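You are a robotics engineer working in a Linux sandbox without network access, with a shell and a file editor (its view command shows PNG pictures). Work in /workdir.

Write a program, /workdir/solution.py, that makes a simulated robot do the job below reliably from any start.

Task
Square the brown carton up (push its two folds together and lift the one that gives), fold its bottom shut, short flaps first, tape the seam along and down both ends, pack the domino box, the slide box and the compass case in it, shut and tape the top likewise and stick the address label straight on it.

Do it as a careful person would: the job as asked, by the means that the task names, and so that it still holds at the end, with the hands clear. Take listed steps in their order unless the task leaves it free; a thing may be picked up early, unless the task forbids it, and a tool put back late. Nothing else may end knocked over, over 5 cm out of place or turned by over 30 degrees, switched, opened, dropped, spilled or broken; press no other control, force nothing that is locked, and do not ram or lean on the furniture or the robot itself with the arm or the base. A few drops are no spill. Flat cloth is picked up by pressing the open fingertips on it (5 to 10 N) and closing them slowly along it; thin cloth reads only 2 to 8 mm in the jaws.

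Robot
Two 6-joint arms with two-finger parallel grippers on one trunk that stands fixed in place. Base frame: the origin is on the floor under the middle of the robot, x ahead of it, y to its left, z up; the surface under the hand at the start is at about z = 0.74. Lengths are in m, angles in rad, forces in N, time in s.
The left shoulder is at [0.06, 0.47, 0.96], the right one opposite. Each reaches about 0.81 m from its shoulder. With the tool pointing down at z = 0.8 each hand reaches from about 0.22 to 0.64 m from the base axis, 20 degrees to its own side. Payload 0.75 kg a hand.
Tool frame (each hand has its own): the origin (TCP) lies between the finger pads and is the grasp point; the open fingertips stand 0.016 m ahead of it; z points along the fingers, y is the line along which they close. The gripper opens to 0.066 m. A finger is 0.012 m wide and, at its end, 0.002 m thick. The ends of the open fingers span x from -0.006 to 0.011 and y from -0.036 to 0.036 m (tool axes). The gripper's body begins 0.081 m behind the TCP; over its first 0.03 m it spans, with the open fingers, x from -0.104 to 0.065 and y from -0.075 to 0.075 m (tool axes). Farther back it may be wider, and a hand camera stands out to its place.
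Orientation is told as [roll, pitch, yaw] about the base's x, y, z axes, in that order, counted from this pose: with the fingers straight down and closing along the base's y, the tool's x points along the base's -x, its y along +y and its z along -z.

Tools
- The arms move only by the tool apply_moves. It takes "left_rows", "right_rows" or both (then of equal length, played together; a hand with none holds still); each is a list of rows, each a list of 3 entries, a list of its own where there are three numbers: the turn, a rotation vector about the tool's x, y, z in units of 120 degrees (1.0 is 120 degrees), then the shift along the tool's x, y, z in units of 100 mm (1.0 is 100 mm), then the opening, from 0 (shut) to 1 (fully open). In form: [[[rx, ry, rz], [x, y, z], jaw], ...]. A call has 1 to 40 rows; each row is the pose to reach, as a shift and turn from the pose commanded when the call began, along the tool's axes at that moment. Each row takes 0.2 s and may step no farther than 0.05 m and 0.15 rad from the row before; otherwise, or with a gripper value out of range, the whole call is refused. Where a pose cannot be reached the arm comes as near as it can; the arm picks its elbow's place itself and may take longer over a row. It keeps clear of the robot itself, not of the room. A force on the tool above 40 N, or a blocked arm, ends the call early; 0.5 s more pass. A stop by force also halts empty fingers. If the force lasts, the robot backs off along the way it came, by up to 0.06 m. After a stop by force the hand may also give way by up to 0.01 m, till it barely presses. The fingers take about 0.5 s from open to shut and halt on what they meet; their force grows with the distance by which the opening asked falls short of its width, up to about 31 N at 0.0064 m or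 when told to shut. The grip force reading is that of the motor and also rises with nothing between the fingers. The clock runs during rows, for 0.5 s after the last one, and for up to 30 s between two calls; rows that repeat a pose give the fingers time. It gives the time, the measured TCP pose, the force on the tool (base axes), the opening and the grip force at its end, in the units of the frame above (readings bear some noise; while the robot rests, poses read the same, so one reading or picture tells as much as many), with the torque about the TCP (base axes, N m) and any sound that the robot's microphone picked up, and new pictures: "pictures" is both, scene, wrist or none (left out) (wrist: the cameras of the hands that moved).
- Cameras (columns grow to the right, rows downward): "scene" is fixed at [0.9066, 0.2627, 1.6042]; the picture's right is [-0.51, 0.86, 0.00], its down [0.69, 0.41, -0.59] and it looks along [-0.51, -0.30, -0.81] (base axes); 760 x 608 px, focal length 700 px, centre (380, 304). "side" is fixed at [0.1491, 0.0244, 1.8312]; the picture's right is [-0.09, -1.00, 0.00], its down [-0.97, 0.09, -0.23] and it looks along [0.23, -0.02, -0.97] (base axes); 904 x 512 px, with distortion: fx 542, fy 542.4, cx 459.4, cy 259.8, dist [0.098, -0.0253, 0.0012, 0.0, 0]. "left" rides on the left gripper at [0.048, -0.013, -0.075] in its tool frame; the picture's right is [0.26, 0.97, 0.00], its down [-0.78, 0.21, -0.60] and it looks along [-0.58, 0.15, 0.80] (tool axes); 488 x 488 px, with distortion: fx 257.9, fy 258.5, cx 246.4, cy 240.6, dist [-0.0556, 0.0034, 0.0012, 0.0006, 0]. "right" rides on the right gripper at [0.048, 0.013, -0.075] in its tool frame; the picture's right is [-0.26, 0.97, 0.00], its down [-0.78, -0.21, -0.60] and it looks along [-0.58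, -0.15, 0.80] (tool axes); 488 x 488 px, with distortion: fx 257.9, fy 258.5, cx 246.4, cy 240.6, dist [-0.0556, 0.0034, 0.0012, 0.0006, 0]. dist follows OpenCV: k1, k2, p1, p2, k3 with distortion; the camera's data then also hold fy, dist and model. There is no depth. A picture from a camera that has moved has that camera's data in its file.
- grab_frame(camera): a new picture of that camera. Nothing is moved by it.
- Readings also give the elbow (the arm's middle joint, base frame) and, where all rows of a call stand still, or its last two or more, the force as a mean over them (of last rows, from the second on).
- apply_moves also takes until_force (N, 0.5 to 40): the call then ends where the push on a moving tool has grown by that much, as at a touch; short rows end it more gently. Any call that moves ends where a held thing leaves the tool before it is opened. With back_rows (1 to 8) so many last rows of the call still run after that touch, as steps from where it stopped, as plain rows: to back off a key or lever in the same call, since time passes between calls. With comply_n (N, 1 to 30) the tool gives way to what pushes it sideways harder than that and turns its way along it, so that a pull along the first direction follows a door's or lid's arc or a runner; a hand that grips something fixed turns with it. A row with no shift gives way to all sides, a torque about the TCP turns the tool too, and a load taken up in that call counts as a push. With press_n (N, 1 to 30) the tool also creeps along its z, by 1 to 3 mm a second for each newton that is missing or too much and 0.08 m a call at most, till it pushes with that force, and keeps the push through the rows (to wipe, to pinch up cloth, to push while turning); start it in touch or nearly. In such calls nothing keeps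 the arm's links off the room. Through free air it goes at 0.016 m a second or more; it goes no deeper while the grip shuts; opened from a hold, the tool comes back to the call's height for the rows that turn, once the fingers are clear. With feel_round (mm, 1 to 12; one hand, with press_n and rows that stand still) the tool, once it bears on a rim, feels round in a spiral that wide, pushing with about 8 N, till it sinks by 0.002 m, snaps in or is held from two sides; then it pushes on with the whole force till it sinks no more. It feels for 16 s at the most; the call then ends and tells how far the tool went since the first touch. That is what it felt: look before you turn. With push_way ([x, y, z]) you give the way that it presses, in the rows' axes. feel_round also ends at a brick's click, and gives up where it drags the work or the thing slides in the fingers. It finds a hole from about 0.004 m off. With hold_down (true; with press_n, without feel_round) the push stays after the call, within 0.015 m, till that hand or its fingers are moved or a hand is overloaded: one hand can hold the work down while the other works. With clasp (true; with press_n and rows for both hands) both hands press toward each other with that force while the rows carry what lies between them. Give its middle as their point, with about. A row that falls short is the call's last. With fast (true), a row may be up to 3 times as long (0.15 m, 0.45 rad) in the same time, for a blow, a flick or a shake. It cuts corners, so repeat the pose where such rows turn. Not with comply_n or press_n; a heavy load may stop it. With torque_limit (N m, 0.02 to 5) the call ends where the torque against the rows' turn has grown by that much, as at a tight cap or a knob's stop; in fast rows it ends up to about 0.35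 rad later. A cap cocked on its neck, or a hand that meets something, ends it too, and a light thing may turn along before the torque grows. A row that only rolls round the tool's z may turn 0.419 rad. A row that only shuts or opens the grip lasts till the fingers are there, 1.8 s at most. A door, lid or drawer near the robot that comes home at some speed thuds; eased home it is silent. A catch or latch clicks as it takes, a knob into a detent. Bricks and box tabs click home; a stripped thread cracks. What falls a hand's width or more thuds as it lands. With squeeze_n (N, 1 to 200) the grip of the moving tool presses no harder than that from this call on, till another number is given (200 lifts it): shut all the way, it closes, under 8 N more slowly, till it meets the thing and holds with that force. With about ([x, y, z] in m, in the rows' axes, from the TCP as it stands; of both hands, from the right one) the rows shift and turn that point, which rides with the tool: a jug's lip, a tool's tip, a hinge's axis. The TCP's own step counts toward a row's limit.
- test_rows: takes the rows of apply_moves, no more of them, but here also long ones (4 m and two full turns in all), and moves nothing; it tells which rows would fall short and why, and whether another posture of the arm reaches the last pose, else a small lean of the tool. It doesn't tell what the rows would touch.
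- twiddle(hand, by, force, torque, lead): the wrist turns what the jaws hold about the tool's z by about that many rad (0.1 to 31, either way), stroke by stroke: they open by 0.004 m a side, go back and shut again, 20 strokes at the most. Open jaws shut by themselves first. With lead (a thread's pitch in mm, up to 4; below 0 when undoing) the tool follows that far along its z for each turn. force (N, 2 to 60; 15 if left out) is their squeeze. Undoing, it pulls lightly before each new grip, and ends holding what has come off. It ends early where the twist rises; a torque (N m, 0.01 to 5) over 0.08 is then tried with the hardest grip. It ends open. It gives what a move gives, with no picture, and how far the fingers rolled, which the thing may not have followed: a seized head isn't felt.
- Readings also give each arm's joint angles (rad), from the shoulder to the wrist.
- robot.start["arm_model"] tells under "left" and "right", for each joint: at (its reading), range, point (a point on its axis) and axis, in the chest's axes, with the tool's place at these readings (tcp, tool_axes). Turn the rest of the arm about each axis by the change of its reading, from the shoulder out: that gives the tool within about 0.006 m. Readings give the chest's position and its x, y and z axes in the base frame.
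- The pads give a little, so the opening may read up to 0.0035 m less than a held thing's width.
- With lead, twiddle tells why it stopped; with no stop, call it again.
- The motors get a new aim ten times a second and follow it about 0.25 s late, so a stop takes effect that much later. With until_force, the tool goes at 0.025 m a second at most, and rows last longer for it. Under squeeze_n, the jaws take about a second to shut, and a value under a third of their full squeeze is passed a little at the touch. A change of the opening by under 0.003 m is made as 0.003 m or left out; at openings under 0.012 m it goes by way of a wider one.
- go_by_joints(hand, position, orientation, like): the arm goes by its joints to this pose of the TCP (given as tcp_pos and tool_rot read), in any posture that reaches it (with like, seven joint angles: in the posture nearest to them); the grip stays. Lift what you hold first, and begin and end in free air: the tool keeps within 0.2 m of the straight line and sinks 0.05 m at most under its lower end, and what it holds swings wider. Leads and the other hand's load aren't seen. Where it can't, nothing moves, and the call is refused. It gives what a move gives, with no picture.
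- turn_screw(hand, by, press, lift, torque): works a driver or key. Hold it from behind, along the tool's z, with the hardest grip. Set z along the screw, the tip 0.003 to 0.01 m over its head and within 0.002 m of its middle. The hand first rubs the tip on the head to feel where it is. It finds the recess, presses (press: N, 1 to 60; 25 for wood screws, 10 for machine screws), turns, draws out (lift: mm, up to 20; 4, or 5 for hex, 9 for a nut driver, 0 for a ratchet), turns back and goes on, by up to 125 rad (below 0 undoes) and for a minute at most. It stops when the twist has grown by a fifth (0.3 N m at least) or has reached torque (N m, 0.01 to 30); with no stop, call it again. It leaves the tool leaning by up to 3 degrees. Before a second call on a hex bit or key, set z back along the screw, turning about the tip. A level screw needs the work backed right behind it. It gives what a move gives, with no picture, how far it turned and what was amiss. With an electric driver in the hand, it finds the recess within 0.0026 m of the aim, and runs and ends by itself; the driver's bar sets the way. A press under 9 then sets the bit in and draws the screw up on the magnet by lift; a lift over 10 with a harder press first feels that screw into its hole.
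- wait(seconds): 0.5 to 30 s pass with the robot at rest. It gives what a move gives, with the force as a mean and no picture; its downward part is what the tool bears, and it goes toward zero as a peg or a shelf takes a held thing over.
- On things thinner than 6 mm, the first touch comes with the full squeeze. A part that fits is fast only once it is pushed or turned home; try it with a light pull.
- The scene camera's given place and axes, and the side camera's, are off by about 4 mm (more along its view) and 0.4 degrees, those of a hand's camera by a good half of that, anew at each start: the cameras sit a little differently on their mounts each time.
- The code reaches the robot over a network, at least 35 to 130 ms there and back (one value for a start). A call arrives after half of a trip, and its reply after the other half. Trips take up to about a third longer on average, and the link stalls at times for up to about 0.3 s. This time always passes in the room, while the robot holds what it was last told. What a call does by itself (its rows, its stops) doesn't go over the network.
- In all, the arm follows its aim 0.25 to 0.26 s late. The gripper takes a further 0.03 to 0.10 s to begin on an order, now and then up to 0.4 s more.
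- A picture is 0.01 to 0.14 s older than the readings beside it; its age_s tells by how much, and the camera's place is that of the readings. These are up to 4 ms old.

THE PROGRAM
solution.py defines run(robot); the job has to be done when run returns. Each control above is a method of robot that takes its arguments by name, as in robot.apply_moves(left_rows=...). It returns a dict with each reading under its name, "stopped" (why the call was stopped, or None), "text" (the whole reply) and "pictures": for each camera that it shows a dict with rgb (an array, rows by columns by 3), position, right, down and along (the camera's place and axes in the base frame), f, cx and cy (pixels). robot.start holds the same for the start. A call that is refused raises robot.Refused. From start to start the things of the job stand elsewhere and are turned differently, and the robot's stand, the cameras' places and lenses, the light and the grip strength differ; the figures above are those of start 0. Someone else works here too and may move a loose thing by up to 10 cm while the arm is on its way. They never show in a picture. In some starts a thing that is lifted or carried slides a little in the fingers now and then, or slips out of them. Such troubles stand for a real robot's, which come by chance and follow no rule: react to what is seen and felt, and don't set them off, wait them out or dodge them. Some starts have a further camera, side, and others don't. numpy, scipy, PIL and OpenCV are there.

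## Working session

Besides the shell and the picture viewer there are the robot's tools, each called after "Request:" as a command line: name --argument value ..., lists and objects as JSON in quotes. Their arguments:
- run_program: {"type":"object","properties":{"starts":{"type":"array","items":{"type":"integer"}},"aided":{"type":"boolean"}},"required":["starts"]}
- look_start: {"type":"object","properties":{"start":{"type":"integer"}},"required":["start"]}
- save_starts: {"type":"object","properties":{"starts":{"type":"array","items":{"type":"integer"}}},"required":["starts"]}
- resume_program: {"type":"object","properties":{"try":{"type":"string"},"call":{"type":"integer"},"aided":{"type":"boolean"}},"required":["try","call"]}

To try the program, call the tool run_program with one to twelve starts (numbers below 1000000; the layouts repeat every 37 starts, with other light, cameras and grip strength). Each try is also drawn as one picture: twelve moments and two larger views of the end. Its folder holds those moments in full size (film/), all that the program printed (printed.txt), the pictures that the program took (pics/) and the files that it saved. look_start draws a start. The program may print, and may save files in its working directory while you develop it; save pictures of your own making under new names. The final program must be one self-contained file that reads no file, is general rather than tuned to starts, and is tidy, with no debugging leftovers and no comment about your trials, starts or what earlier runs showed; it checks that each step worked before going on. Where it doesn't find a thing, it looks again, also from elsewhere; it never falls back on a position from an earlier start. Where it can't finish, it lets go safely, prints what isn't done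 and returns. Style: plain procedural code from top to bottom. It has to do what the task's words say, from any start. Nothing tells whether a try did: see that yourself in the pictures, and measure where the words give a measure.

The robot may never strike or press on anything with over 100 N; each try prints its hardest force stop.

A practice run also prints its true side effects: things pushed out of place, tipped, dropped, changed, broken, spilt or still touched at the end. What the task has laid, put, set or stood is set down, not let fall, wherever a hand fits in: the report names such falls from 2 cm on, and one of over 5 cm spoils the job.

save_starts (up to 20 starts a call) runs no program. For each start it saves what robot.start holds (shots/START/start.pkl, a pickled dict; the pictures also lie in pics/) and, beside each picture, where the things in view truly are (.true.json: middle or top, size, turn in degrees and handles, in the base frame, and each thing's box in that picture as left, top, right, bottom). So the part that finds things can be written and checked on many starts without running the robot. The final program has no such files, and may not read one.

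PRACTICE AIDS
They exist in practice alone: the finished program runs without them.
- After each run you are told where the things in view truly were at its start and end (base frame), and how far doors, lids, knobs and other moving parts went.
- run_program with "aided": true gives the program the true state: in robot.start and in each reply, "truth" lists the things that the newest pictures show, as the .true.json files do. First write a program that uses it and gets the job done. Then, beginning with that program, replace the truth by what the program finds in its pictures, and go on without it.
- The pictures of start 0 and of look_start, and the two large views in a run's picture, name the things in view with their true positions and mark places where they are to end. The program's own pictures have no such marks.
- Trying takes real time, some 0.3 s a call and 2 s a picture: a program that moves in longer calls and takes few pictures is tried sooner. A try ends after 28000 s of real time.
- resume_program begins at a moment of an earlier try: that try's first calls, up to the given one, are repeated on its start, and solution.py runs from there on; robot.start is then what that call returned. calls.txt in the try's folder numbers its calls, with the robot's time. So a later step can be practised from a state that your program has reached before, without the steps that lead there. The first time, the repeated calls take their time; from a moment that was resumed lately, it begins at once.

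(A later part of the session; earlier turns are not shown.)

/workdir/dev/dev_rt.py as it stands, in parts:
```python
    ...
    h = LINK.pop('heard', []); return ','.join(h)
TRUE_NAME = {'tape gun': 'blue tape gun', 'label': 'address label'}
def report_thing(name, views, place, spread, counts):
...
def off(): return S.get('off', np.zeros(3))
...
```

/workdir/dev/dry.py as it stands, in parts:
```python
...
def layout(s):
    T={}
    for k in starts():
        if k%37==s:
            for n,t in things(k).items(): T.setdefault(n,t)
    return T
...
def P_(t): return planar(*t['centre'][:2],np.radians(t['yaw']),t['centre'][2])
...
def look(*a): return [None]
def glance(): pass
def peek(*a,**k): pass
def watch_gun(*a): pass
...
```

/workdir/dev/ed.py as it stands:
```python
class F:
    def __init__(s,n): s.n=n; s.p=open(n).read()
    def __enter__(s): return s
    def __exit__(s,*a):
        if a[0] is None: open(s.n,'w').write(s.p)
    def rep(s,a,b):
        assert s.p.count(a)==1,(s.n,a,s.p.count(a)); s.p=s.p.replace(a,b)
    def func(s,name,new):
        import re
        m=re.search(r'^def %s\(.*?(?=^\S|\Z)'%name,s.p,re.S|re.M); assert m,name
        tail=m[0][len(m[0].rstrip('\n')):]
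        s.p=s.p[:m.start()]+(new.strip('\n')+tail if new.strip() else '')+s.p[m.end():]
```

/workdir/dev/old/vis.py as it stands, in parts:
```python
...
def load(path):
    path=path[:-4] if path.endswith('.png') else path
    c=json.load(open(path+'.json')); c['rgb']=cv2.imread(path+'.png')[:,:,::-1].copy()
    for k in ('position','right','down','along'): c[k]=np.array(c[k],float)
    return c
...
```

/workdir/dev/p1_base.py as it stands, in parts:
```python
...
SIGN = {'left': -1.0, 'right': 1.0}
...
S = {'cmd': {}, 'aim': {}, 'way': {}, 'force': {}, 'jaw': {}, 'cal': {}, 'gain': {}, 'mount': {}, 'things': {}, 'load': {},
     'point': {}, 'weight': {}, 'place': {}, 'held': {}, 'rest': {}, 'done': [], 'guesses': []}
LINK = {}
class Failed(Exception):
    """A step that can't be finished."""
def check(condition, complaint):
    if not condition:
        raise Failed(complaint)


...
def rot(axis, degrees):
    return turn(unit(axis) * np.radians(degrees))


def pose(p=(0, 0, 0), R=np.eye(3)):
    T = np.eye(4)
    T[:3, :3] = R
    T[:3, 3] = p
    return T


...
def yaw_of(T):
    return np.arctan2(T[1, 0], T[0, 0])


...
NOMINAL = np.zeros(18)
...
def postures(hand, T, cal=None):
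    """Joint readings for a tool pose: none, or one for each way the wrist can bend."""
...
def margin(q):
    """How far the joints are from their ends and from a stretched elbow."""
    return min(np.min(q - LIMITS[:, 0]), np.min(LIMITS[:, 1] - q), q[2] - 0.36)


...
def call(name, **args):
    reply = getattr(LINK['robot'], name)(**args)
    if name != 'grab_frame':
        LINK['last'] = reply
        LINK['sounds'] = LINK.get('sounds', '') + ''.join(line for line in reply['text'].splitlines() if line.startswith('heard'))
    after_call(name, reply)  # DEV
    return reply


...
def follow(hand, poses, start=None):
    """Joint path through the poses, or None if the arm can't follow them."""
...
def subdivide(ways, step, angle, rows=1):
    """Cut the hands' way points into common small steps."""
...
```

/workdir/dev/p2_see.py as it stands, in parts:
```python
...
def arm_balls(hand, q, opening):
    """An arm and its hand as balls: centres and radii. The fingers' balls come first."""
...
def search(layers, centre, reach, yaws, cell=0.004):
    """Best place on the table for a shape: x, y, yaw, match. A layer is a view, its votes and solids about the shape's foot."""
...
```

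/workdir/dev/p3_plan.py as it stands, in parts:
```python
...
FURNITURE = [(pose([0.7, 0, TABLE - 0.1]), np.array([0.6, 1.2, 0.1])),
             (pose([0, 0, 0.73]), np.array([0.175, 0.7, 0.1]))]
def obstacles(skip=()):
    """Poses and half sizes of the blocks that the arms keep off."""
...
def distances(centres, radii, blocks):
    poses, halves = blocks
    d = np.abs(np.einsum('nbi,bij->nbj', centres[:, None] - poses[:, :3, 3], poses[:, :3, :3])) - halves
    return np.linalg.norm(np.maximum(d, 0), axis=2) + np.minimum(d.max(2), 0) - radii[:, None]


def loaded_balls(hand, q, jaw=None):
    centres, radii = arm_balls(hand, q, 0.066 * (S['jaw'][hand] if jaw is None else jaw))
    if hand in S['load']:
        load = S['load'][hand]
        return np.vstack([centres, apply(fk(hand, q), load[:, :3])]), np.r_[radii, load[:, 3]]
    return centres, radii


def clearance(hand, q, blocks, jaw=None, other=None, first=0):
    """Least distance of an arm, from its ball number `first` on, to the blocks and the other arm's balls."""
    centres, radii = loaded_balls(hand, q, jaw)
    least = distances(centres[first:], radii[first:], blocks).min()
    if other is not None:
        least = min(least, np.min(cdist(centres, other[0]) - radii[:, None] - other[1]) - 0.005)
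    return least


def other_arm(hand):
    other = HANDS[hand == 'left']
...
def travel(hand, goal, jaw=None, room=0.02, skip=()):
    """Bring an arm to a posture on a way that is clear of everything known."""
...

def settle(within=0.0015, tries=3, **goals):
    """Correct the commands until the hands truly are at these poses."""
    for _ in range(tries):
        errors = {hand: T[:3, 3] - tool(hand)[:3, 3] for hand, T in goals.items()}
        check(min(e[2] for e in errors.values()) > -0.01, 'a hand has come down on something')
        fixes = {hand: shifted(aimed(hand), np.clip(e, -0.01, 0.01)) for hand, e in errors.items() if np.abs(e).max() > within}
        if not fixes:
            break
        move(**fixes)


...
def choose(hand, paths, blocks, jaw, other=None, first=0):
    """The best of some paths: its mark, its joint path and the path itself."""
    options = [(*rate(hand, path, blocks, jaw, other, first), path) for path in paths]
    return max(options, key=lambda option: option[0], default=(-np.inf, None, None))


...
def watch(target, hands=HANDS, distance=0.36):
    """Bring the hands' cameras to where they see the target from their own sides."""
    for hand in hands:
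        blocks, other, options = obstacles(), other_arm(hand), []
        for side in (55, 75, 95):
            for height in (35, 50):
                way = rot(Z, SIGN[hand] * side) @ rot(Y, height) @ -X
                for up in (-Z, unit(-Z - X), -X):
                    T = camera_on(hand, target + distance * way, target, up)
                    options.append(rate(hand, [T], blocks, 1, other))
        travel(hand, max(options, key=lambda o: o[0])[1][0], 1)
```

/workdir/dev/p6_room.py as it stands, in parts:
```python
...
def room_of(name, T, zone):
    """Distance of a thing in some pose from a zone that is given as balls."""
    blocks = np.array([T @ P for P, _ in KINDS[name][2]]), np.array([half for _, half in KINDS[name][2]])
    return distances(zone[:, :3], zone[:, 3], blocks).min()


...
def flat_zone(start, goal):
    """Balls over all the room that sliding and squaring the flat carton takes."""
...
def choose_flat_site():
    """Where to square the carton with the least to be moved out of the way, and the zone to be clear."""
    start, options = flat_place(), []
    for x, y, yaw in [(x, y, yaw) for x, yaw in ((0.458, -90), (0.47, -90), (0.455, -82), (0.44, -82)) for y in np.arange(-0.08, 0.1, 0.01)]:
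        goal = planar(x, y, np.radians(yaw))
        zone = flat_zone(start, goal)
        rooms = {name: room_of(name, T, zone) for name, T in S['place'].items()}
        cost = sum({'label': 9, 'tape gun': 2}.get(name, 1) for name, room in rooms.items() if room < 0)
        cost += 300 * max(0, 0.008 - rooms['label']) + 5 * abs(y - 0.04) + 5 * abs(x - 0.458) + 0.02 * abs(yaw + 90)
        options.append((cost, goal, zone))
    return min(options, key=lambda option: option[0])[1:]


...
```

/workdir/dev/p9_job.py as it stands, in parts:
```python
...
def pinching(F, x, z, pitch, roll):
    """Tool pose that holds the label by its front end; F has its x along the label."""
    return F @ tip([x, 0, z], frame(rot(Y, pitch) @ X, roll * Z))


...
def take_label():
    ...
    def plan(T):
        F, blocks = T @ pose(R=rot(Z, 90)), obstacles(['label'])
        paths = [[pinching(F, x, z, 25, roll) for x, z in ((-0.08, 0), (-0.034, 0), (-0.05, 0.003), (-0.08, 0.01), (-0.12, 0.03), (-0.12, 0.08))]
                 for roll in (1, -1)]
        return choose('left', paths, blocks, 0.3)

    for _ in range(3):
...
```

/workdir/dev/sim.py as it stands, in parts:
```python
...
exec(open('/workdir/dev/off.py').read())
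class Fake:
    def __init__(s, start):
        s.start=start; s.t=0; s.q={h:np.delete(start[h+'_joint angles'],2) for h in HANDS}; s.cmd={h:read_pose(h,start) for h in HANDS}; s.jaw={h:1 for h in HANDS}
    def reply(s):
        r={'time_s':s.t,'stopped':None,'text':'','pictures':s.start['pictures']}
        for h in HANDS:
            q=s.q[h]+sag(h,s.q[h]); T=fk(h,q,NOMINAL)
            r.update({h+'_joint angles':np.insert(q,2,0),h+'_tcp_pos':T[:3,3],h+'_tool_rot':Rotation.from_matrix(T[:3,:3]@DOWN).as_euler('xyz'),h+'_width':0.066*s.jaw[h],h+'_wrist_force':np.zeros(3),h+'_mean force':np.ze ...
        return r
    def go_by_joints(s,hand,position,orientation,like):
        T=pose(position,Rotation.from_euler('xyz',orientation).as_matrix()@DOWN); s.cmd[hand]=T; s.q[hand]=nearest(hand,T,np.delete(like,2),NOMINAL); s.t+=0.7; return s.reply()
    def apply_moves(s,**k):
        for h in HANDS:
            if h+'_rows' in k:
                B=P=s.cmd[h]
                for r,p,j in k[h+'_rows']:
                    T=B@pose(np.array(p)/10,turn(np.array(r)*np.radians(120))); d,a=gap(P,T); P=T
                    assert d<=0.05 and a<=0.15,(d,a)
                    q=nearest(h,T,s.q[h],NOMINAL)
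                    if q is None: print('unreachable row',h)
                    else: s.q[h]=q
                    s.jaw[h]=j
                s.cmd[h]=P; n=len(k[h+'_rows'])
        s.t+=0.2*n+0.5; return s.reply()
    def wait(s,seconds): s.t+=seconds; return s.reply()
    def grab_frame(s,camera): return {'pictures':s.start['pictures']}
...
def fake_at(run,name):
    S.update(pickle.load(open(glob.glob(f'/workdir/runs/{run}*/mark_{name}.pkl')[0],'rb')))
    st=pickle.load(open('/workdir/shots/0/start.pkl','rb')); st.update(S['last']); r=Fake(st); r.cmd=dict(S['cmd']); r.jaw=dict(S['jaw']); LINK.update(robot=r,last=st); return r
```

```bash
cd /workdir/dev; cat > /tmp/pr.py <<'EOF'
exec(open('/workdir/dev/off.py').read())
import re
S['cal']['left']=NOMINAL
for poses,text,pitch,head,roll,z,side in pickle.load(open('/workdir/runs/084_start0/probe.pkl','rb')):
    m=re.search(r'\(row (\d+): ([^;]*)',text)
    if not m: k=39; why='none'
    else: k=int(m[1])-1; why=m[2][:30]
    if 'body' not in why and 'itself' not in why and 'meet' not in why and why!='none' and k<5: continue
    T=poses[min(k,38)]; w=T[:3,3]-0.1997*T[:3,2]
    qs=postures('left',T,NOMINAL); q=max(qs,key=lambda q:margin(q))
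    c,r=arm_balls('left',q,0)
    col=np.linalg.norm(c-np.c_[np.full(len(c),0.06),np.full(len(c),0.47),np.clip(c[:,2],0.83,0.96)],axis=1)-r
    print(pitch,round(head),roll,'k',k,why,np.round(w,3),'r %.3f'%np.hypot(w[0]-0.06,w[1]-0.47),'col %.3f'%col[:30].min(),col[:30].argmin(),'margin %.2f'%margin(q),np.round(q,2))
EOF
python3 /tmp/pr.py | cut -c1-170
```

```text
25 -43 -1 k 25 joint 4 at its end (1 is at th [0.145 0.395 0.979] r 0.114 col 0.079 29 margin 0.15 [ 0.73 -0.12  2.96 -0.03 -0.82  1.58]
25 -20 -1 k 35 the arm would meet the robot's [0.095 0.507 1.014] r 0.051 col 0.034 29 margin 0.02 [-0.82 -0.81  3.09  1.47  0.99 -0.59]
60 2 1 k 24 the arm would meet the robot's [0.15  0.413 1.042] r 0.106 col 0.081 19 margin 0.22 [ 0.56 -0.58  2.89 -0.66  0.48 -0.44]
25 13 1 k 29 the arm would meet the robot's [0.125 0.42  1.006] r 0.082 col 0.055 29 margin 0.08 [ 0.65 -0.49  3.03 -1.9   0.83  0.93]
40 -24 -1 k 20 joint 4 at its end (1 is at th [0.17  0.417 1.006] r 0.122 col 0.093 29 margin 0.20 [ 0.45 -0.29  2.9   0.06 -0.34  1.53]
40 13 1 k 25 the arm would meet the robot's [0.145 0.457 0.958] r 0.086 col 0.049 29 margin 0.05 [ 0.15  0.04  3.05 -2.75  0.82  1.54]
25 9 1 k 30 the arm would meet the robot's [0.12  0.404 0.987] r 0.090 col 0.055 29 margin 0.08 [ 0.84 -0.27  3.03 -1.94  0.96  1.18]
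40 -41 -1 k 24 joint 4 at its end (1 is at th [0.15  0.391 0.972] r 0.120 col 0.084 29 margin 0.17 [ 0.72 -0.05  2.94  0.   -0.62  1.57]
60 7 1 k 24 the arm would meet the robot's [0.15  0.377 1.003] r 0.129 col 0.096 29 margin 0.22 [ 0.8  -0.25  2.88 -1.2   0.44  0.44]
25 17 1 k 27 the arm would meet the robot's [0.135 0.43  0.95 ] r 0.085 col 0.048 29 margin 0.05 [ 0.49  0.14  3.05 -2.36  1.17  1.61]
60 20 -1 k 32 the arm would meet the robot's [0.11  0.434 1.097] r 0.061 col 0.033 18 margin 0.27 [ 0.62 -1.06  2.84 -0.48  1.09  2.7 ]
60 -13 -1 k 23 the arm would meet the robot's [0.155 0.48  1.042] r 0.096 col 0.075 23 margin 0.19 [-0.1  -0.65  2.92  0.42  0.4   0.9 ]
60 11 1 k 34 the arm would meet the robot's [0.1   0.504 1.101] r 0.053 col 0.032 14 margin 0.27 [-0.7  -1.12  2.84  0.3   0.98 -2.19]
25 18 1 k 32 joint 3, 4 at its end (1 is at [0.11  0.485 1.   ] r 0.052 col 0.028 29 margin -0.01 [-0.29 -0.66  3.12  0.05 -0.46 -1.6 ]
60 -10 1 k 21 the arm would meet the robot's [0.165 0.5   1.031] r 0.109 col 0.087 14 margin 0.20 [-0.28 -0.51  2.9   0.7   0.35 -2.65]
40 3 1 k 34 the arm would meet the robot's [0.1   0.374 1.008] r 0.104 col 0.075 29 margin 0.15 [ 1.18 -0.39  2.96 -1.39  0.82  0.8 ]
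60 -44 -1 k 29 the arm would meet the robot's [0.125 0.442 1.072] r 0.071 col 0.050 23 margin 0.21 [ 0.41 -0.94  2.9   0.27  0.71  1.05]
60 -41 -1 k 39 none [0.08  0.379 1.083] r 0.093 col 0.067 18 margin 0.28 [ 1.35 -0.83  2.82 -0.45  0.76  2.48]
40 9 1 k 23 the arm would meet the robot's [0.155 0.421 0.93 ] r 0.107 col 0.070 29 margin 0.14 [ 0.48  0.32  2.97 -2.57  0.99  1.67]
40 -37 -1 k 19 joint 4 at its end (1 is at th [0.175 0.378 1.041] r 0.147 col 0.130 29 margin 0.33 [ 0.67 -0.39  2.78  0.2  -0.12  1.4 ]
40 -25 -1 k 25 the arm would meet the robot's [0.145 0.491 0.964] r 0.088 col 0.050 29 margin 0.06 [-0.24 -0.03  3.05  2.39  0.78 -1.46]
40 -12 -1 k 26 the arm would meet the robot's [0.14  0.509 0.973] r 0.089 col 0.053 29 margin 0.07 [-0.46 -0.13  3.04  2.32  0.7  -1.35]
40 -29 -1 k 23 the arm would meet the robot's [0.155 0.464 0.947] r 0.095 col 0.058 29 margin 0.09 [ 0.07  0.16  3.02  2.71  0.91 -1.59]
25 -34 -1 k 24 the arm would meet the robot's [0.15  0.497 0.936] r 0.094 col 0.057 29 margin 0.09 [-0.3   0.27  3.02  2.3   1.23 -1.69]
40 -39 -1 k 37 the arm would meet the robot's [0.085 0.45  1.056] r 0.032 col 0.059 28 margin 0.11 [ 0.67 -1.22  3.    0.02  0.49  1.55]
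25 5 1 k 29 the arm would meet the robot's [0.125 0.453 1.012] r 0.067 col 0.047 29 margin 0.05 [ 0.26 -0.64  3.06 -2.42  0.49  1.06]
60 -33 1 k 32 the arm would meet the robot's [0.11  0.397 1.061] r 0.088 col 0.067 19 margin 0.21 [ 0.97 -0.78  2.89 -0.36  0.57 -0.91]
25 3 1 k 20 the arm would meet the robot's [0.17  0.424 0.908] r 0.119 col 0.083 29 margin 0.20 [ 0.39  0.48  2.9  -2.72  1.35  1.68]
60 2 1 k 18 the arm would meet the robot's [0.18  0.425 0.985] r 0.128 col 0.092 29 margin 0.20 [ 0.36 -0.13  2.9  -2.14  0.23  0.93]
60 -14 -1 k 30 the arm would meet the robot's [0.12  0.477 1.092] r 0.060 col 0.040 23 margin 0.25 [-0.12 -1.06  2.85  0.24  0.86  1.09]
60 -37 -1 k 19 the arm would meet the robot's [0.175 0.38  0.983] r 0.146 col 0.110 29 margin 0.26 [ 0.66 -0.07  2.84  0.07 -0.16  1.52]
25 -24 -1 k 26 joint 4 at its end (1 is at th [0.14  0.434 0.977] r 0.088 col 0.053 29 margin 0.06 [ 0.42 -0.17  3.04 -0.01 -0.86  1.57]
25 18 1 k 26 the arm would meet the robot's [0.14  0.437 0.989] r 0.086 col 0.054 29 margin 0.07 [ 0.39 -0.3   3.04 -2.25  0.84  1.23]
60 -6 -1 k 25 the arm would meet the robot's [0.145 0.498 1.058] r 0.089 col 0.068 23 margin 0.21 [-0.32 -0.76  2.9   0.39  0.56  0.87]
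60 9 1 k 21 the arm would meet the robot's [0.165 0.416 1.023] r 0.118 col 0.092 19 margin 0.21 [ 0.48 -0.42  2.89 -0.93  0.38 -0.1 ]
25 -39 -1 k 28 the arm would meet the robot's [0.13  0.48  0.977] r 0.071 col 0.035 29 margin 0.01 [-0.15 -0.23  3.1   2.18  0.96 -1.33]
60 -24 -1 k 36 the arm would meet the robot's [0.09  0.402 1.077] r 0.075 col 0.048 18 margin 0.23 [ 1.16 -0.93  2.88 -0.47  0.84  2.56]
25 -18 1 k 33 the arm would meet the robot's [0.105 0.386 0.955] r 0.096 col 0.059 29 margin 0.09 [ 1.08  0.08  3.02 -2.36  1.1   1.54]
60 -45 1 k 26 the arm would meet the robot's [0.14  0.489 1.07 ] r 0.082 col 0.051 14 margin 0.23 [-0.24 -0.85  2.88 -2.57 -0.91  0.24]
25 -17 -1 k 35 the arm would meet the robot's [0.095 0.506 1.012] r 0.050 col 0.032 29 margin 0.01 [-0.8  -0.8   3.1   1.52  0.95 -0.61]
25 -39 -1 k 18 joint 4 at its end (1 is at th [0.18  0.38  0.935] r 0.150 col 0.114 29 margin 0.28 [ 0.64  0.26  2.83 -0.04 -1.08  1.57]
60 16 1 k 26 the arm would meet the robot's [0.14  0.485 1.062] r 0.081 col 0.065 19 margin 0.20 [-0.19 -0.83  2.9  -0.08  0.55 -1.43]
25 -7 -1 k 18 the arm would meet the robot's [0.18 0.47 0.89] r 0.120 col 0.084 29 margin 0.23 [ 0.    0.61  2.87 -0.11 -1.47  1.53]
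25 -22 -1 k 17 joint 4 at its end (1 is at th [0.185 0.425 0.907] r 0.133 col 0.097 29 margin 0.25 [ 0.35  0.46  2.86 -0.04 -1.32  1.56]
25 -27 -1 k 19 the arm would meet the robot's [0.175 0.491 0.909] r 0.117 col 0.080 29 margin 0.19 [-0.18  0.47  2.91  2.54  1.33 -1.72]
25 -24 -1 k 19 the arm would meet the robot's [0.175 0.464 0.907] r 0.115 col 0.079 29 margin 0.19 [ 0.05  0.49  2.92  2.81  1.38 -1.67]
25 -43 -1 k 18 the arm would meet the robot's [0.18  0.494 0.906] r 0.122 col 0.085 29 margin 0.21 [-0.19  0.49  2.89  2.26  1.28 -1.77]
25 -9 -1 k 5 joint 4 at its end (1 is at th [0.245 0.448 0.913] r 0.186 col 0.151 29 margin 0.41 [ 0.12  0.4   2.69 -0.04 -1.09  1.57]
25 1 1 k 29 the arm would meet the robot's [0.125 0.46  0.978] r 0.066 col 0.032 29 margin -0.01 [ 0.15 -0.26  3.11 -2.94  0.85  1.51]
40 -40 -1 k 23 the arm would meet the robot's [0.155 0.45  0.961] r 0.097 col 0.060 29 margin 0.09 [ 0.2   0.02  3.02  2.59  0.78 -1.5 ]
40 19 1 k 36 the arm would meet the robot's [0.09  0.391 1.049] r 0.084 col 0.064 19 margin 0.18 [ 1.21 -0.76  2.93 -0.98  1.18  0.47]
```

```bash
cd /workdir/dev; cat > /tmp/pr.py <<'EOF'
exec(open('/workdir/dev/off.py').read())
import re
S['cal']['left']=NOMINAL
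rows=[]
for poses,text,pitch,head,roll,z,side in pickle.load(open('/workdir/runs/084_start0/probe.pkl','rb')):
    m=re.search(r'\(row (\d+): ([^;]*)',text)
    if not m or 'meet' not in m[2]: continue
    k=int(m[1])-1
    if k<5: continue
    T=poses[k]; w=T[:3,3]-0.1997*T[:3,2]
    q=max(postures('left',T,NOMINAL),key=lambda q:margin(q))
    c,r=arm_balls('left',q,0)
    d=[np.min(np.linalg.norm(c[:30]-[0.06,0.47,zz],axis=1)-r[:30]) for zz in (0.86,0.96)]
    up=np.min(cdist(c[:30],c[-7:])-r[:30,None]-r[-7:])
    f=distances(c[:39],r[:39],(np.array([T for T,_ in FURNITURE]),np.array([h for _,h in FURNITURE]))).min()
    rows.append((pitch,d[0],d[1],up,f,q[2]))
for r in sorted(rows,key=lambda r:r[5]): print(r[0],np.round(np.array(r[1:5])*1000),round(r[5],2))
EOF
python3 /tmp/pr.py | paste - - | column -t -s$'\t'
```

```text
bash: column: command not found
```

```bash
cd /workdir/dev; python3 /tmp/pr.py | paste - -
```

```text
60 [106.  32. -13.  85.] 2.84	60 [102.  33. -12.  83.] 2.84
60 [130. 110.  65.   8.] 2.84	60 [102.  40.  -5.  84.] 2.85
25 [ 87. 104.  59.  18.] 2.87	60 [94. 49.  4. 58.] 2.88
60 [90. 53.  8. 63.] 2.88	60 [100.  96.  51.  28.] 2.88
60 [95. 91. 46. 58.] 2.89	60 [98. 94. 49. 48.] 2.89
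60 [94. 71. 26. 47.] 2.89	25 [92. 97. 52. 29.] 2.89
60 [94. 72. 27. 69.] 2.9	60 [91. 52.  7. 57.] 2.9
60 [94. 69. 24. 68.] 2.9	60 [106.  92.  47.  10.] 2.9
60 [95. 90. 45. 56.] 2.9	25 [91. 94. 49. 33.] 2.9
25 [89. 91. 46. 34.] 2.91	25 [87. 91. 46. 33.] 2.92
60 [90. 85. 40. 60.] 2.92	40 [90. 69. 24. 82.] 2.93
40 [100.  75.  30.  42.] 2.96	40 [89. 75. 30.  4.] 2.97
40 [93. 59. 14. 87.] 3.0	25 [82. 60. 15.  9.] 3.02
40 [100.  60.  15.  -6.] 3.02	40 [89. 60. 15. -7.] 3.02
25 [95. 59. 14.  4.] 3.02	25 [123.  55.  10.  57.] 3.03
25 [115.  55.  10.  38.] 3.03	25 [115.  54.   9.  45.] 3.04
40 [103.  53.   8.   7.] 3.04	40 [95. 50.  5. -3.] 3.05
40 [90. 49.  4. -4.] 3.05	25 [84. 49.  4. 13.] 3.05
25 [126.  47.   2.  64.] 3.06	25 [ 93.  34. -11.  63.] 3.09
25 [ 96.  35. -10.  26.] 3.1	25 [ 94.  32. -13.  61.] 3.1
25 [ 95.  32. -13.  33.] 3.11	
```

```bash
cd /workdir/dev; cat > /tmp/e2.py <<'EOF'
from ed import F
with F('p3_plan.py') as f:
    f.func('clearance', '''
def clearance(hand, q, blocks, jaw=None, other=None, first=0):
    """Least distance of an arm, from its ball number `first` on, to the blocks, its own base and the other arm's balls."""
    centres, radii = loaded_balls(hand, q, jaw)
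    base = cdist(centres[:30], [[0.06, -0.47 * SIGN[hand], z] for z in (0.86, 0.96)]) - radii[:30, None] - [0.09, 0.055]
    least = min(base.min(), distances(centres[first:], radii[first:], blocks).min())
    if other is not None:
        least = min(least, np.min(cdist(centres, other[0]) - radii[:, None] - other[1]) - 0.005)
    return least
''')
with F('p9_job.py') as f:
    f.rep("""        paths = [[pinching(F, x, z, 25, roll) for x, z in ((-0.08, 0), (-0.034, 0), (-0.05, 0.003), (-0.08, 0.01), (-0.12, 0.03), (-0.12, 0.08))]
                 for roll in (1, -1)]
""", """        pull = [(-0.034, 0, 25), (-0.05, 0.003, 26), (-0.08, 0.012, 32), (-0.115, 0.033, 42), (-0.11, 0.08, 46)]
        paths = [[pinching(F, *stage, roll) for stage in [start] + pull] for start in ((-0.08, 0, 25), (-0.068, 0, 28)) for roll in (1, -1)]
""")
EOF
PYTHONPATH=. python3 /tmp/e2.py; (OMP_NUM_THREADS=1 LOW=0.1 python3 dry.py n $(seq 0 18) > /tmp/dA.txt 2>&1 &); OMP_NUM_THREADS=1 LOW=0.1 python3 dry.py n $(seq 19 36) > /tmp/dB.txt 2>&1; sleep 20; cat /tmp/dA.txt /tmp/dB.txt | cut -c1-200
```

```text
0 step 2 a hand has come down on something t=6 cpu 0
1 step 2 a hand has come down on something t=8 cpu 1
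2 step 2 a hand has come down on something t=4 cpu 1
3 step 2 a hand has come down on something t=23 cpu 1
4 step 2 a hand has come down on something t=9 cpu 1
5 step 3 a hand has come down on something t=25 cpu 1
6 step 2 a hand has come down on something t=28 cpu 1
7 step 3 a hand has come down on something t=23 cpu 1
8 step 2 a hand has come down on something t=23 cpu 1
9 step 3 a hand has come down on something t=23 cpu 1
10 step 2 a hand has come down on something t=5 cpu 1
11 step 3 a hand has come down on something t=25 cpu 1
12 step 2 a hand has come down on something t=6 cpu 1
13 step 2 a hand has come down on something t=8 cpu 0
14 step 2 a hand has come down on something t=9 cpu 0
15 step 3 a hand has come down on something t=23 cpu 1
16 step 2 a hand has come down on something t=5 cpu 0
17 step 3 a hand has come down on something t=26 cpu 1 r-square_up:0.09
18 step 3 a hand has come down on something t=25 cpu 1 l-square_up:0.09
19 step 3 a hand has come down on something t=23 cpu 1
20 step 2 a hand has come down on something t=4 cpu 1
21 step 2 a hand has come down on something t=5 cpu 0
22 step 2 a hand has come down on something t=4 cpu 1
23 step 2 a hand has come down on something t=9 cpu 0
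24 step 2 a hand has come down on something t=4 cpu 0
25 step 3 a hand has come down on something t=24 cpu 1 r-square_up:0.06
26 step 2 a hand has come down on something t=7 cpu 1
27 step 2 a hand has come down on something t=5 cpu 0
28 step 2 a hand has come down on something t=4 cpu 1
29 step 3 a hand has come down on something t=24 cpu 1 l-square_up:0.09 r-square_up:0.05
30 step 2 a hand has come down on something t=9 cpu 0
31 step 2 a hand has come down on something t=4 cpu 0
32 step 2 a hand has come down on something t=4 cpu 0
33 step 2 a hand has come down on something t=8 cpu 0
34 step 3 a hand has come down on something t=23 cpu 1
35 step 2 a hand has come down on something t=4 cpu 1
36 step 3 a hand has come down on something t=23 cpu 1
```

```bash
cd /workdir/runs; grep -h -o "e\[ *-\?[0-9]* *-\? *-\?[0-9]* *-\?[0-9]*\]" 083*/log.txt | awk '{print $NF}' | tr -d ']' | sort -n | uniq -c | tr '\n' ' '; echo; cd ../dev; python3 - <<'EOF'
import re
s=open('dry.py').read()
if 'def settle' not in s:
    s=s.replace("def glance(): pass","def glance(): pass\ndef settle(*a,**k): pass")
open('dry.py','w').write(s)
EOF
(OMP_NUM_THREADS=1 LOW=0.1 python3 dry.py n $(seq 0 18) > /tmp/dA.txt 2>&1 &); OMP_NUM_THREADS=1 LOW=0.1 python3 dry.py n $(seq 19 36) > /tmp/dB.txt 2>&1; sleep 20; cat /tmp/dA.txt /tmp/dB.txt | cut -c1-200
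```

```text
      1 -9       1 -6       1 -5       6 -4       5 -3      10 -2      19 -1      12 0       1 1       2 2       3 3       1 8 
0 step 13 the left hand has no room to take the label t=784 cpu 11 l-turn_over:0.01
1 step 13 the left hand has no room to take the label t=785 cpu 12 l-turn_over:0.01 l-pack_box:-0.03
2 ok t=887 cpu 12 l-turn_over:0.01
3 step 13 the left hand has no room to take the label t=767 cpu 11 r-square_up:0.05 l-turn_over:0.01 l-pack_box:-0.04
4 ok t=853 cpu 12 l-turn_over:0.01
5 ok t=812 cpu 11 l-turn_over:0.01
6 step 13 the left hand has no room to take the label t=766 cpu 10 l-turn_over:0.01
7 ok t=812 cpu 11 l-turn_over:0.01 l-pack_box:-0.09
8 step 13 the left hand has no room to take the label t=766 cpu 10 l-square_up:0.09 l-turn_over:0.01
9 ok t=810 cpu 11 l-turn_over:0.01
10 ok t=864 cpu 11 l-turn_over:0.01 l-pack_box:0.03
11 ok t=810 cpu 11 l-turn_over:0.01
12 ok t=824 cpu 11 l-turn_over:0.01
13 ok t=855 cpu 12 l-turn_over:0.01
14 ok t=842 cpu 11 l-turn_over:0.01 l-pack_box:0.03
15 ok t=806 cpu 11 l-turn_over:0.01 l-pack_box:0.02
16 ok t=836 cpu 11 l-square_up:-0.21 l-turn_over:0.01
17 ok t=808 cpu 11 r-square_up:0.09 l-turn_over:0.01
18 ok t=805 cpu 11 l-square_up:0.09 l-turn_over:0.01
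19 ok t=809 cpu 11 l-turn_over:0.01
20 step 13 the left hand has no room to take the label t=799 cpu 11 l-turn_over:0.01
21 ok t=820 cpu 11 l-turn_over:0.01
22 step 13 the left hand has no room to take the label t=766 cpu 11 l-turn_over:0.01
23 ok t=835 cpu 11 l-turn_over:0.01
24 ok t=837 cpu 11 l-turn_over:0.01
25 step 13 the left hand has no room to take the label t=739 cpu 10 r-square_up:0.06 l-turn_over:0.01 l-pack_box:-0.04
26 ok t=884 cpu 12 l-turn_over:0.01 l-pack_box:0.02
27 ok t=837 cpu 11 l-turn_over:0.01
28 ok t=863 cpu 11 l-turn_over:0.01
29 step 13 the left hand has no room to take the label t=742 cpu 10 l-square_up:0.09 r-square_up:0.05 l-turn_over:0.01 l-pack_box:-0.03
30 step 13 the left hand has no room to take the label t=755 cpu 10 l-turn_over:0.01
31 ok t=829 cpu 11 l-turn_over:0.01 l-pack_box:0.03
32 ok t=839 cpu 11 l-turn_over:0.01
33 ok t=840 cpu 11 l-turn_over:0.01 l-pack_box:0.03
34 ok t=812 cpu 11 l-turn_over:0.01
35 ok t=874 cpu 12 l-turn_over:0.01
36 ok t=809 cpu 11 l-turn_over:0.01
```

```bash
cd /workdir/dev; cat > /tmp/lab.py <<'EOF'
import sys; sys.argv=['x','n']
exec(open('/workdir/dev/dry.py').read())
r=fake_at('009','cal'); S['cal']['left']=NOMINAL
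def test(s,stages,verbose=False):
    T=layout(s); S['place']={}; S['things']={'board':([pose([0.74, 0, 0.84], rot(Y, 30))], [np.array([0.07, 0.4, 0.2])])}
    L=P_(T['address label']); F=L@pose(R=rot(Z,90)); out=[]
    for roll in (1,-1):
        poses=[pinching(F,*st,roll) for st in stages]; poses=poses[:1]+subdivide({'left':poses},0.08,0.3)['left']
        for st in postures('left',poses[0]):
            p=follow('left',poses,st)
            if p is None: continue
            out.append((min(margin(q) for q in p),min(abs(q[4])-0.1 for q in p),min(20*clearance('left',q,obstacles(),0.3) for q in p),roll,np.sign(st[4])))
    b=max(out,key=lambda o:min(o[:3]),default=None)
    return np.round(L[:2,3],3),round(np.degrees(yaw_of(F))),b and np.round(b,2)
old=[(-0.08,0,25),(-0.034,0,25),(-0.05,0.003,25),(-0.08,0.01,25),(-0.12,0.03,25),(-0.12,0.08,25)]
new=[(-0.08,0,25),(-0.034,0,25),(-0.05,0.003,26),(-0.08,0.012,32),(-0.115,0.033,42),(-0.11,0.08,46)]
for s in range(37):
    a=test(s,old); b=test(s,new); print(s,*a,b[2])
EOF
python3 /tmp/lab.py
```

```text
0 [0.557 0.266] -30 [ 0.55  0.59  0.9  -1.   -1.  ] None
1 [0.575 0.458] 0 [ 0.45  0.59  0.9   1.   -1.  ] None
2 [0.476 0.358] 0 [0.28 0.8  0.8  1.   1.  ] [0.39 0.33 0.8  1.   1.  ]
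3 [0.533 0.309] -22 [ 0.4   0.62  0.9  -1.   -1.  ] None
4 [0.474 0.298] -9 [0.31 0.76 0.79 1.   1.  ] [0.43 0.28 0.81 1.   1.  ]
5 [0.605 0.339] 9 [ 0.61  0.68  0.9  -1.    1.  ] [0.61 0.41 0.9  1.   1.  ]
6 [0.502 0.394] -21 [ 0.29  0.73  0.87 -1.    1.  ] None
7 [0.526 0.308] 0 [0.53 0.76 0.9  1.   1.  ] [0.63 0.37 0.9  1.   1.  ]
8 [0.592 0.336] -4 [ 0.61  0.59  0.9   1.   -1.  ] None
9 [0.526 0.308] 0 [0.53 0.76 0.9  1.   1.  ] [0.63 0.37 0.9  1.   1.  ]
10 [0.594 0.331] 31 [ 0.5  0.9  0.9 -1.   1. ] [ 0.5   0.82  0.9  -1.   -1.  ]
11 [0.619 0.319] 2 [ 0.6   0.61  0.9  -1.   -1.  ] [0.6 0.3 0.9 1.  1. ]
12 [0.526 0.358] 0 [0.41 0.72 0.9  1.   1.  ] [0.43 0.25 0.9  1.   1.  ]
13 [0.531 0.51 ] -12 [ 0.43  0.76  0.9  -1.    1.  ] [ 0.54  0.33  0.9  -1.    1.  ]
14 [0.615 0.385] 7 [ 0.63  0.62  0.9   1.   -1.  ] [0.55 0.27 0.9  1.   1.  ]
15 [0.566 0.329] 27 [ 0.57  0.88  0.9  -1.    1.  ] [ 0.57  0.77  0.9  -1.   -1.  ]
16 [0.475 0.258] 0 [0.57 0.86 0.79 1.   1.  ] [0.65 0.55 0.79 1.   1.  ]
17 [0.597 0.267] 11 [ 0.55  0.73  0.9  -1.    1.  ] [ 0.55  0.57  0.9  -1.   -1.  ]
18 [0.599 0.357] 1 [ 0.64  0.61  0.9   1.   -1.  ] [0.43 0.21 0.9  1.   1.  ]
19 [0.526 0.358] 0 [0.41 0.72 0.9  1.   1.  ] [0.43 0.25 0.9  1.   1.  ]
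20 [0.536 0.401] -19 [ 0.38  0.69  0.9  -1.   -1.  ] None
21 [0.491 0.27 ] 13 [ 0.66  0.89  0.9  -1.    1.  ] [ 0.66  0.72  0.9  -1.   -1.  ]
22 [0.526 0.408] 0 [ 0.32  0.67  0.9   1.   -1.  ] None
23 [0.582 0.319] 6 [ 0.64  0.71  0.9  -1.    1.  ] [0.64 0.41 0.9  1.   1.  ]
24 [0.624 0.327] 1 [ 0.6   0.59  0.9   1.   -1.  ] [0.55 0.26 0.9  1.   1.  ]
25 [0.576 0.408] 0 [ 0.48  0.61  0.9   1.   -1.  ] None
26 [0.647 0.429] 24 [ 0.55  0.67  0.49 -1.    1.  ] [ 0.55  0.49  0.49 -1.   -1.  ]
27 [0.526 0.358] 0 [0.41 0.72 0.9  1.   1.  ] [0.43 0.25 0.9  1.   1.  ]
28 [0.531 0.383] 20 [0.67 0.85 0.9  1.   1.  ] [0.69 0.6  0.9  1.   1.  ]
29 [0.609 0.408] -3 [ 0.58  0.55  0.9   1.   -1.  ] None
30 [0.451 0.402] -16 [ 0.08  0.72 -0.2  -1.    1.  ] None
31 [0.526 0.358] 0 [0.41 0.72 0.9  1.   1.  ] [0.43 0.25 0.9  1.   1.  ]
32 [0.526 0.358] 0 [0.41 0.72 0.9  1.   1.  ] [0.43 0.25 0.9  1.   1.  ]
33 [0.57  0.316] 4 [ 0.66  0.72  0.9  -1.    1.  ] [0.66 0.38 0.9  1.   1.  ]
34 [0.525 0.308] 0 [0.52 0.76 0.9  1.   1.  ] [0.63 0.37 0.9  1.   1.  ]
35 [0.536 0.336] 17 [ 0.66  0.84  0.9  -1.    1.  ] [0.66 0.63 0.9  1.   1.  ]
36 [0.526 0.358] 0 [0.41 0.72 0.9  1.   1.  ] [0.43 0.25 0.9  1.   1.  ]
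```

```bash
cd /workdir/dev; cat > /tmp/e3.py <<'EOF'
from ed import F
with F('p9_job.py') as f:
    f.rep("""        F, blocks = T @ pose(R=rot(Z, 90)), obstacles(['label'])
        pull = [(-0.034, 0, 25), (-0.05, 0.003, 26), (-0.08, 0.012, 32), (-0.115, 0.033, 42), (-0.11, 0.08, 46)]
        paths = [[pinching(F, *stage, roll) for stage in [start] + pull] for start in ((-0.08, 0, 25), (-0.068, 0, 28)) for roll in (1, -1)]
        return choose('left', paths, blocks, 0.3)
""", """        F, blocks, options = T @ pose(R=rot(Z, 90)), obstacles(['label']), []
        for start, aside in ((-0.08, 0), (-0.068, 22), (-0.068, -22)):
            stages = ((start, 0, 0), (-0.034, 0, 0), (-0.05, 0.003, 0), (-0.08, 0.01, aside / 2), (-0.12, 0.03, aside), (-0.12, 0.08, aside))
            paths = [[pinching(F @ pose(R=rot(Z, a)), x, z, 25, roll) for x, z, a in stages] for roll in (1, -1)]
            options.append(choose('left', paths, blocks, 0.3))
        return max(options, key=lambda option: min(option[0], 0.1))
""")
EOF
PYTHONPATH=. python3 /tmp/e3.py; cat > /tmp/dbg.py <<'EOF'
_rate=rate
def rate(hand, poses, blocks, jaw, other=None, first=0):
    m,p=_rate(hand,poses,blocks,jaw,other,first)
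    f=sys._getframe(1)
    while f and f.f_code.co_name not in ('turn_over','pack_box','square_up'): f=f.f_back
    if p is not None and f and hand=='left' and f.f_code.co_name==os.environ['WHO'] and -0.3<m<0.1 and sys._getframe(3).f_code.co_name=='enter':
        def base(q):
            c,r=loaded_balls(hand,q,jaw); return (cdist(c[:30], [[0.06, -0.47 * SIGN[hand], z] for z in (0.86, 0.96)]) - r[:30, None] - [0.09, 0.055]).min()
        k=np.argmin([clearance(hand,q,blocks,jaw,other,first) for q in p]); c,r=loaded_balls(hand,p[k],jaw); d=distances(c,r,blocks)
        j=np.argmin([margin(q) for q in p])
        print('   ',round(m,2),'margin %.2f'%margin(p[j]),j,np.round(p[j],2),'q5 %.2f'%min(abs(q[4]) for q in p),'base %.3f'%min(map(base,p)),'blocks %.3f'%d.min(),k,len(p),np.unravel_index(d.argmin(),d.shape),np.round(blocks[0][d.min(0).argmin()][:3,3],2))
    return m,p
EOF
WHO=turn_over SET="exec(open('/tmp/dbg.py').read())" python3 dry.py n 30; WHO=pack_box SET="exec(open('/tmp/dbg.py').read())" python3 dry.py n 7 25;  WHO=square_up SET="exec(open('/tmp/dbg.py').read())" python3 dry.py n 16
```

```text
30 ok t=843 cpu 11 l-turn_over:0.01
7 ok t=813 cpu 11 l-turn_over:0.01 l-pack_box:-0.09
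25 ok t=808 cpu 11 r-square_up:0.06 l-turn_over:0.01 l-pack_box:-0.04
16 ok t=837 cpu 11 l-square_up:-0.21 l-turn_over:0.01
```

```bash
cd /workdir/dev; sed -i "s/sys._getframe(3).f_code.co_name=='enter'/sys._getframe(2).f_code.co_name=='enter'/" /tmp/dbg.py; WHO=turn_over SET="exec(open('/tmp/dbg.py').read())" python3 dry.py n 30; WHO=pack_box SET="exec(open('/tmp/dbg.py').read())" python3 dry.py n 7 25;  WHO=square_up SET="exec(open('/tmp/dbg.py').read())" python3 dry.py n 16
```

```text
    0.01 margin 0.28 0 [ 0.89  0.26  2.39 -0.67 -0.43 -2.77] q5 0.29 base 0.159 blocks 0.009 24 25 (np.int64(24), np.int64(1)) [0.   0.   0.73]
30 ok t=843 cpu 11 l-turn_over:0.01
    -0.09 margin 0.29 3 [ 1.12  0.94  1.03 -0.55  0.87  1.41] q5 0.87 base 0.419 blocks -0.002 3 4 (np.int64(46), np.int64(0)) [0.7  0.   0.64]
    -0.13 margin 0.05 0 [ 1.05  0.36  1.22  3.01 -1.13  0.02] q5 1.13 base 0.358 blocks 0.086 0 1 (np.int64(39), np.int64(1)) [0.   0.   0.73]
    -0.13 margin 0.05 0 [ 1.05  0.36  1.22  3.01 -1.13  0.02] q5 1.13 base 0.358 blocks 0.086 0 1 (np.int64(39), np.int64(1)) [0.   0.   0.73]
7 ok t=813 cpu 11 l-turn_over:0.01 l-pack_box:-0.09
    -0.04 margin 0.29 3 [ 1.12  0.94  1.03 -0.55  0.87  1.41] q5 0.87 base 0.419 blocks -0.002 3 4 (np.int64(46), np.int64(0)) [0.7  0.   0.64]
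    -0.13 margin 0.05 0 [ 1.05  0.36  1.22  3.01 -1.13  0.02] q5 1.13 base 0.358 blocks 0.086 0 1 (np.int64(39), np.int64(1)) [0.   0.   0.73]
    -0.13 margin 0.05 0 [ 1.05  0.36  1.22  3.01 -1.13  0.02] q5 1.13 base 0.358 blocks 0.086 0 1 (np.int64(39), np.int64(1)) [0.   0.   0.73]
25 ok t=808 cpu 11 r-square_up:0.06 l-turn_over:0.01 l-pack_box:-0.04
    -0.07 margin 0.58 1 [ 0.82  0.64  1.73  0.13  0.43 -0.41] q5 0.37 base 0.295 blocks -0.003 2 4 (np.int64(10), np.int64(8)) [0.51 0.26 0.78]
    -0.08 margin 0.21 3 [0.73 0.49 1.83 0.08 0.47 2.84] q5 0.36 base 0.242 blocks -0.003 2 4 (np.int64(3), np.int64(8)) [0.51 0.26 0.78]
    -0.21 margin 0.64 2 [ 0.53  0.58  1.93  0.77  0.47 -0.06] q5 0.47 base 0.265 blocks -0.009 2 3 (np.int64(17), np.int64(9)) [0.48 0.26 0.82]
16 ok t=837 cpu 12 l-square_up:-0.21 l-turn_over:0.01
```

```bash
cd /workdir/runs; grep -E "site|enter left square_up|enter left slide|THING label" 079_start16/log.txt | head; cd ../dev; cat > /tmp/dbg2.py <<'EOF'
_c=choose_flat_site
def choose_flat_site():
    g,z=_c(); print(g[:2,3],np.degrees(yaw_of(g)),{n:round(room_of(n,T,z),3) for n,T in S['place'].items()}); return g,z
EOF
SET="exec(open('/tmp/dbg2.py').read())" python3 dry.py n 16; grep -n "'label'" p2t_things.py; grep -n "def note_thing" -A8 p2t_things.py
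```

```text
  THING label        [0.476 0.261] -89 err [1.5 3.3] 0.5 spread [0.4 0.4] 46/48 64/68 25/58 0/0
site [ 0.44 -0.01] -82.0
  enter left slide_flat 0.46 3
  enter left square_up -0.12 0
  THING label        [0.477 0.261] -90 err [1.9 2.5] 0.3 spread [0.5 0.5] 0/0 65/68
  THING label        [0.477 0.261] -90 err [1.9 3. ] 0.2 spread [0.5 0.5] 7/7 65/68
  THING label        [0.477 0.261] -90 err [2.  2.5] 0.2 spread [0.4 0.5] 33/33 66/68
  THING label        [0.477 0.261] -90 err [1.9 3. ] -0.0 spread [0.5 0.5] 8/8 63/68
  THING label        [0.477 0.261] -90 err [1.9 2.6] 0.1 spread [0.4 0.5] 48/48 66/68
  THING label        [0.477 0.26 ] -90 err [1.9 2.5] 0.4 spread [0.5 0.5] 0/0 65/68
[ 0.44 -0.01] -82.0 {'domino box': np.float64(0.012), 'slide box': np.float64(0.003), 'compass case': np.float64(0.172), 'tape gun': np.float64(0.022), 'label': np.float64(-0.011)}
16 ok t=837 cpu 11 l-square_up:-0.21 l-turn_over:0.01
54:KINDS['label'] = (0.075, [(cuboid(0, LABEL), is_white), (cuboid([0, 0.037, -0.0375], [0.06, 0.055, 0.0365]), is_slate)],
114:    place, spread, counts = refine(views, lambda x: planar(*x)[None], silhouette(parts[:1] if name == 'label' else parts),
95:def note_thing(name, T):
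96-    S['place'][name] = T
97-    S['things'][name] = ([T @ P for P, _ in KINDS[name][2]], [half for _, half in KINDS[name][2]])
98-
99-
100-def fit_thing(name, views, centre, reach):
101-    """Look for a thing within reach of a place on the table; gives its pose, or None."""
102-    height, parts, _ = KINDS[name]
103-    layers = [(v, colour_votes(v, colour), [corners + height * Z for corners, own in parts if own is colour])
```

```bash
cd /workdir/dev; cat > /tmp/e4.py <<'EOF'
from ed import F
with F('p6_room.py') as f:
    f.rep("""        cost += 300 * max(0, 0.008 - rooms['label']) + 5 * abs(y - 0.04) + 5 * abs(x - 0.458) + 0.02 * abs(yaw + 90)
""", """        cost += sum(300 * max(0, 0.008 - room_of('label', S['place']['label'], z)) for z in (zone, flat_zone(goal, goal)))
        cost += 5 * abs(y - 0.04) + 5 * abs(x - 0.458) + 0.02 * abs(yaw + 90)
""")
EOF
PYTHONPATH=. python3 /tmp/e4.py; SET="exec(open('/tmp/dbg2.py').read())" python3 dry.py n 16; (OMP_NUM_THREADS=1 LOW=0.1 python3 dry.py n $(seq 0 18) > /tmp/dA.txt 2>&1 &); OMP_NUM_THREADS=1 LOW=0.1 python3 dry.py n $(seq 19 36) > /tmp/dB.txt 2>&1; sleep 20; cat /tmp/dA.txt /tmp/dB.txt | sed 's/l-turn_over:0.01//; s/l-pack_box[^ ]*//' | cut -c1-100 | paste - -
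```

```text
[ 0.44 -0.08] -82.0 {'domino box': np.float64(0.031), 'slide box': np.float64(0.027), 'compass case': np.float64(0.109), 'tape gun': np.float64(-0.02), 'label': np.float64(-0.006)}
16 ok t=898 cpu 13 l-square_up:-0.07 l-turn_over:0.01 l-pack_box:-0.04
0 ok t=853 cpu 12 	1 ok t=872 cpu 12  
2 ok t=887 cpu 12 	3 ok t=836 cpu 11 r-square_up:0.05  
4 ok t=853 cpu 12 	5 ok t=813 cpu 11 
6 ok t=870 cpu 12 	7 ok t=813 cpu 11  
8 ok t=834 cpu 11 l-square_up:0.09 	9 ok t=811 cpu 11 
10 ok t=864 cpu 11  	11 ok t=811 cpu 11 
12 ok t=824 cpu 11 	13 ok t=856 cpu 12 
14 ok t=843 cpu 11  	15 ok t=807 cpu 11  
16 ok t=898 cpu 12 l-square_up:-0.07  	17 ok t=809 cpu 11 r-square_up:0.09 
18 ok t=806 cpu 11 l-square_up:0.09 	19 ok t=809 cpu 11 
20 ok t=925 cpu 13 	21 ok t=856 cpu 12 
22 ok t=868 cpu 12 	23 ok t=836 cpu 11 
24 ok t=838 cpu 11 	25 ok t=808 cpu 11 r-square_up:0.06  
26 ok t=885 cpu 12  	27 ok t=838 cpu 11 
28 ok t=863 cpu 11 	29 ok t=811 cpu 11 l-square_up:0.09 r-square_up:0.05  
30 ok t=843 cpu 11 	31 ok t=829 cpu 11  
32 ok t=839 cpu 11 	33 ok t=841 cpu 11  
34 ok t=812 cpu 11 	35 ok t=874 cpu 12 
36 ok t=810 cpu 11 	
```

```bash
cd /workdir/dev; cat > /tmp/e5.py <<'EOF'
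from ed import F
with F('p1_base.py') as f:
    f.rep("""    reply = getattr(LINK['robot'], name)(**args)
""", """    try:
        reply = getattr(LINK['robot'], name)(**args)
    except LINK['robot'].Refused as refusal:
        raise Failed('a move was refused: %s' % refusal)
""")
with F('p3_plan.py') as f:
    f.rep("""        travel(hand, max(options, key=lambda o: o[0])[1][0], 1)""", """        path = max(options, key=lambda option: option[0])[1]
        check(path is not None, 'the %s camera can not be brought to look' % hand)
        travel(hand, path[0], 1)""")
EOF
PYTHONPATH=. python3 /tmp/e5.py; sed -i 's/^class Fake:/class Fake:\n    Refused=KeyboardInterrupt/' sim.py; python3 dry.py n 5; python3 build.py 14
```

```text
5 ok t=813 cpu 11 l-turn_over:0.01
```

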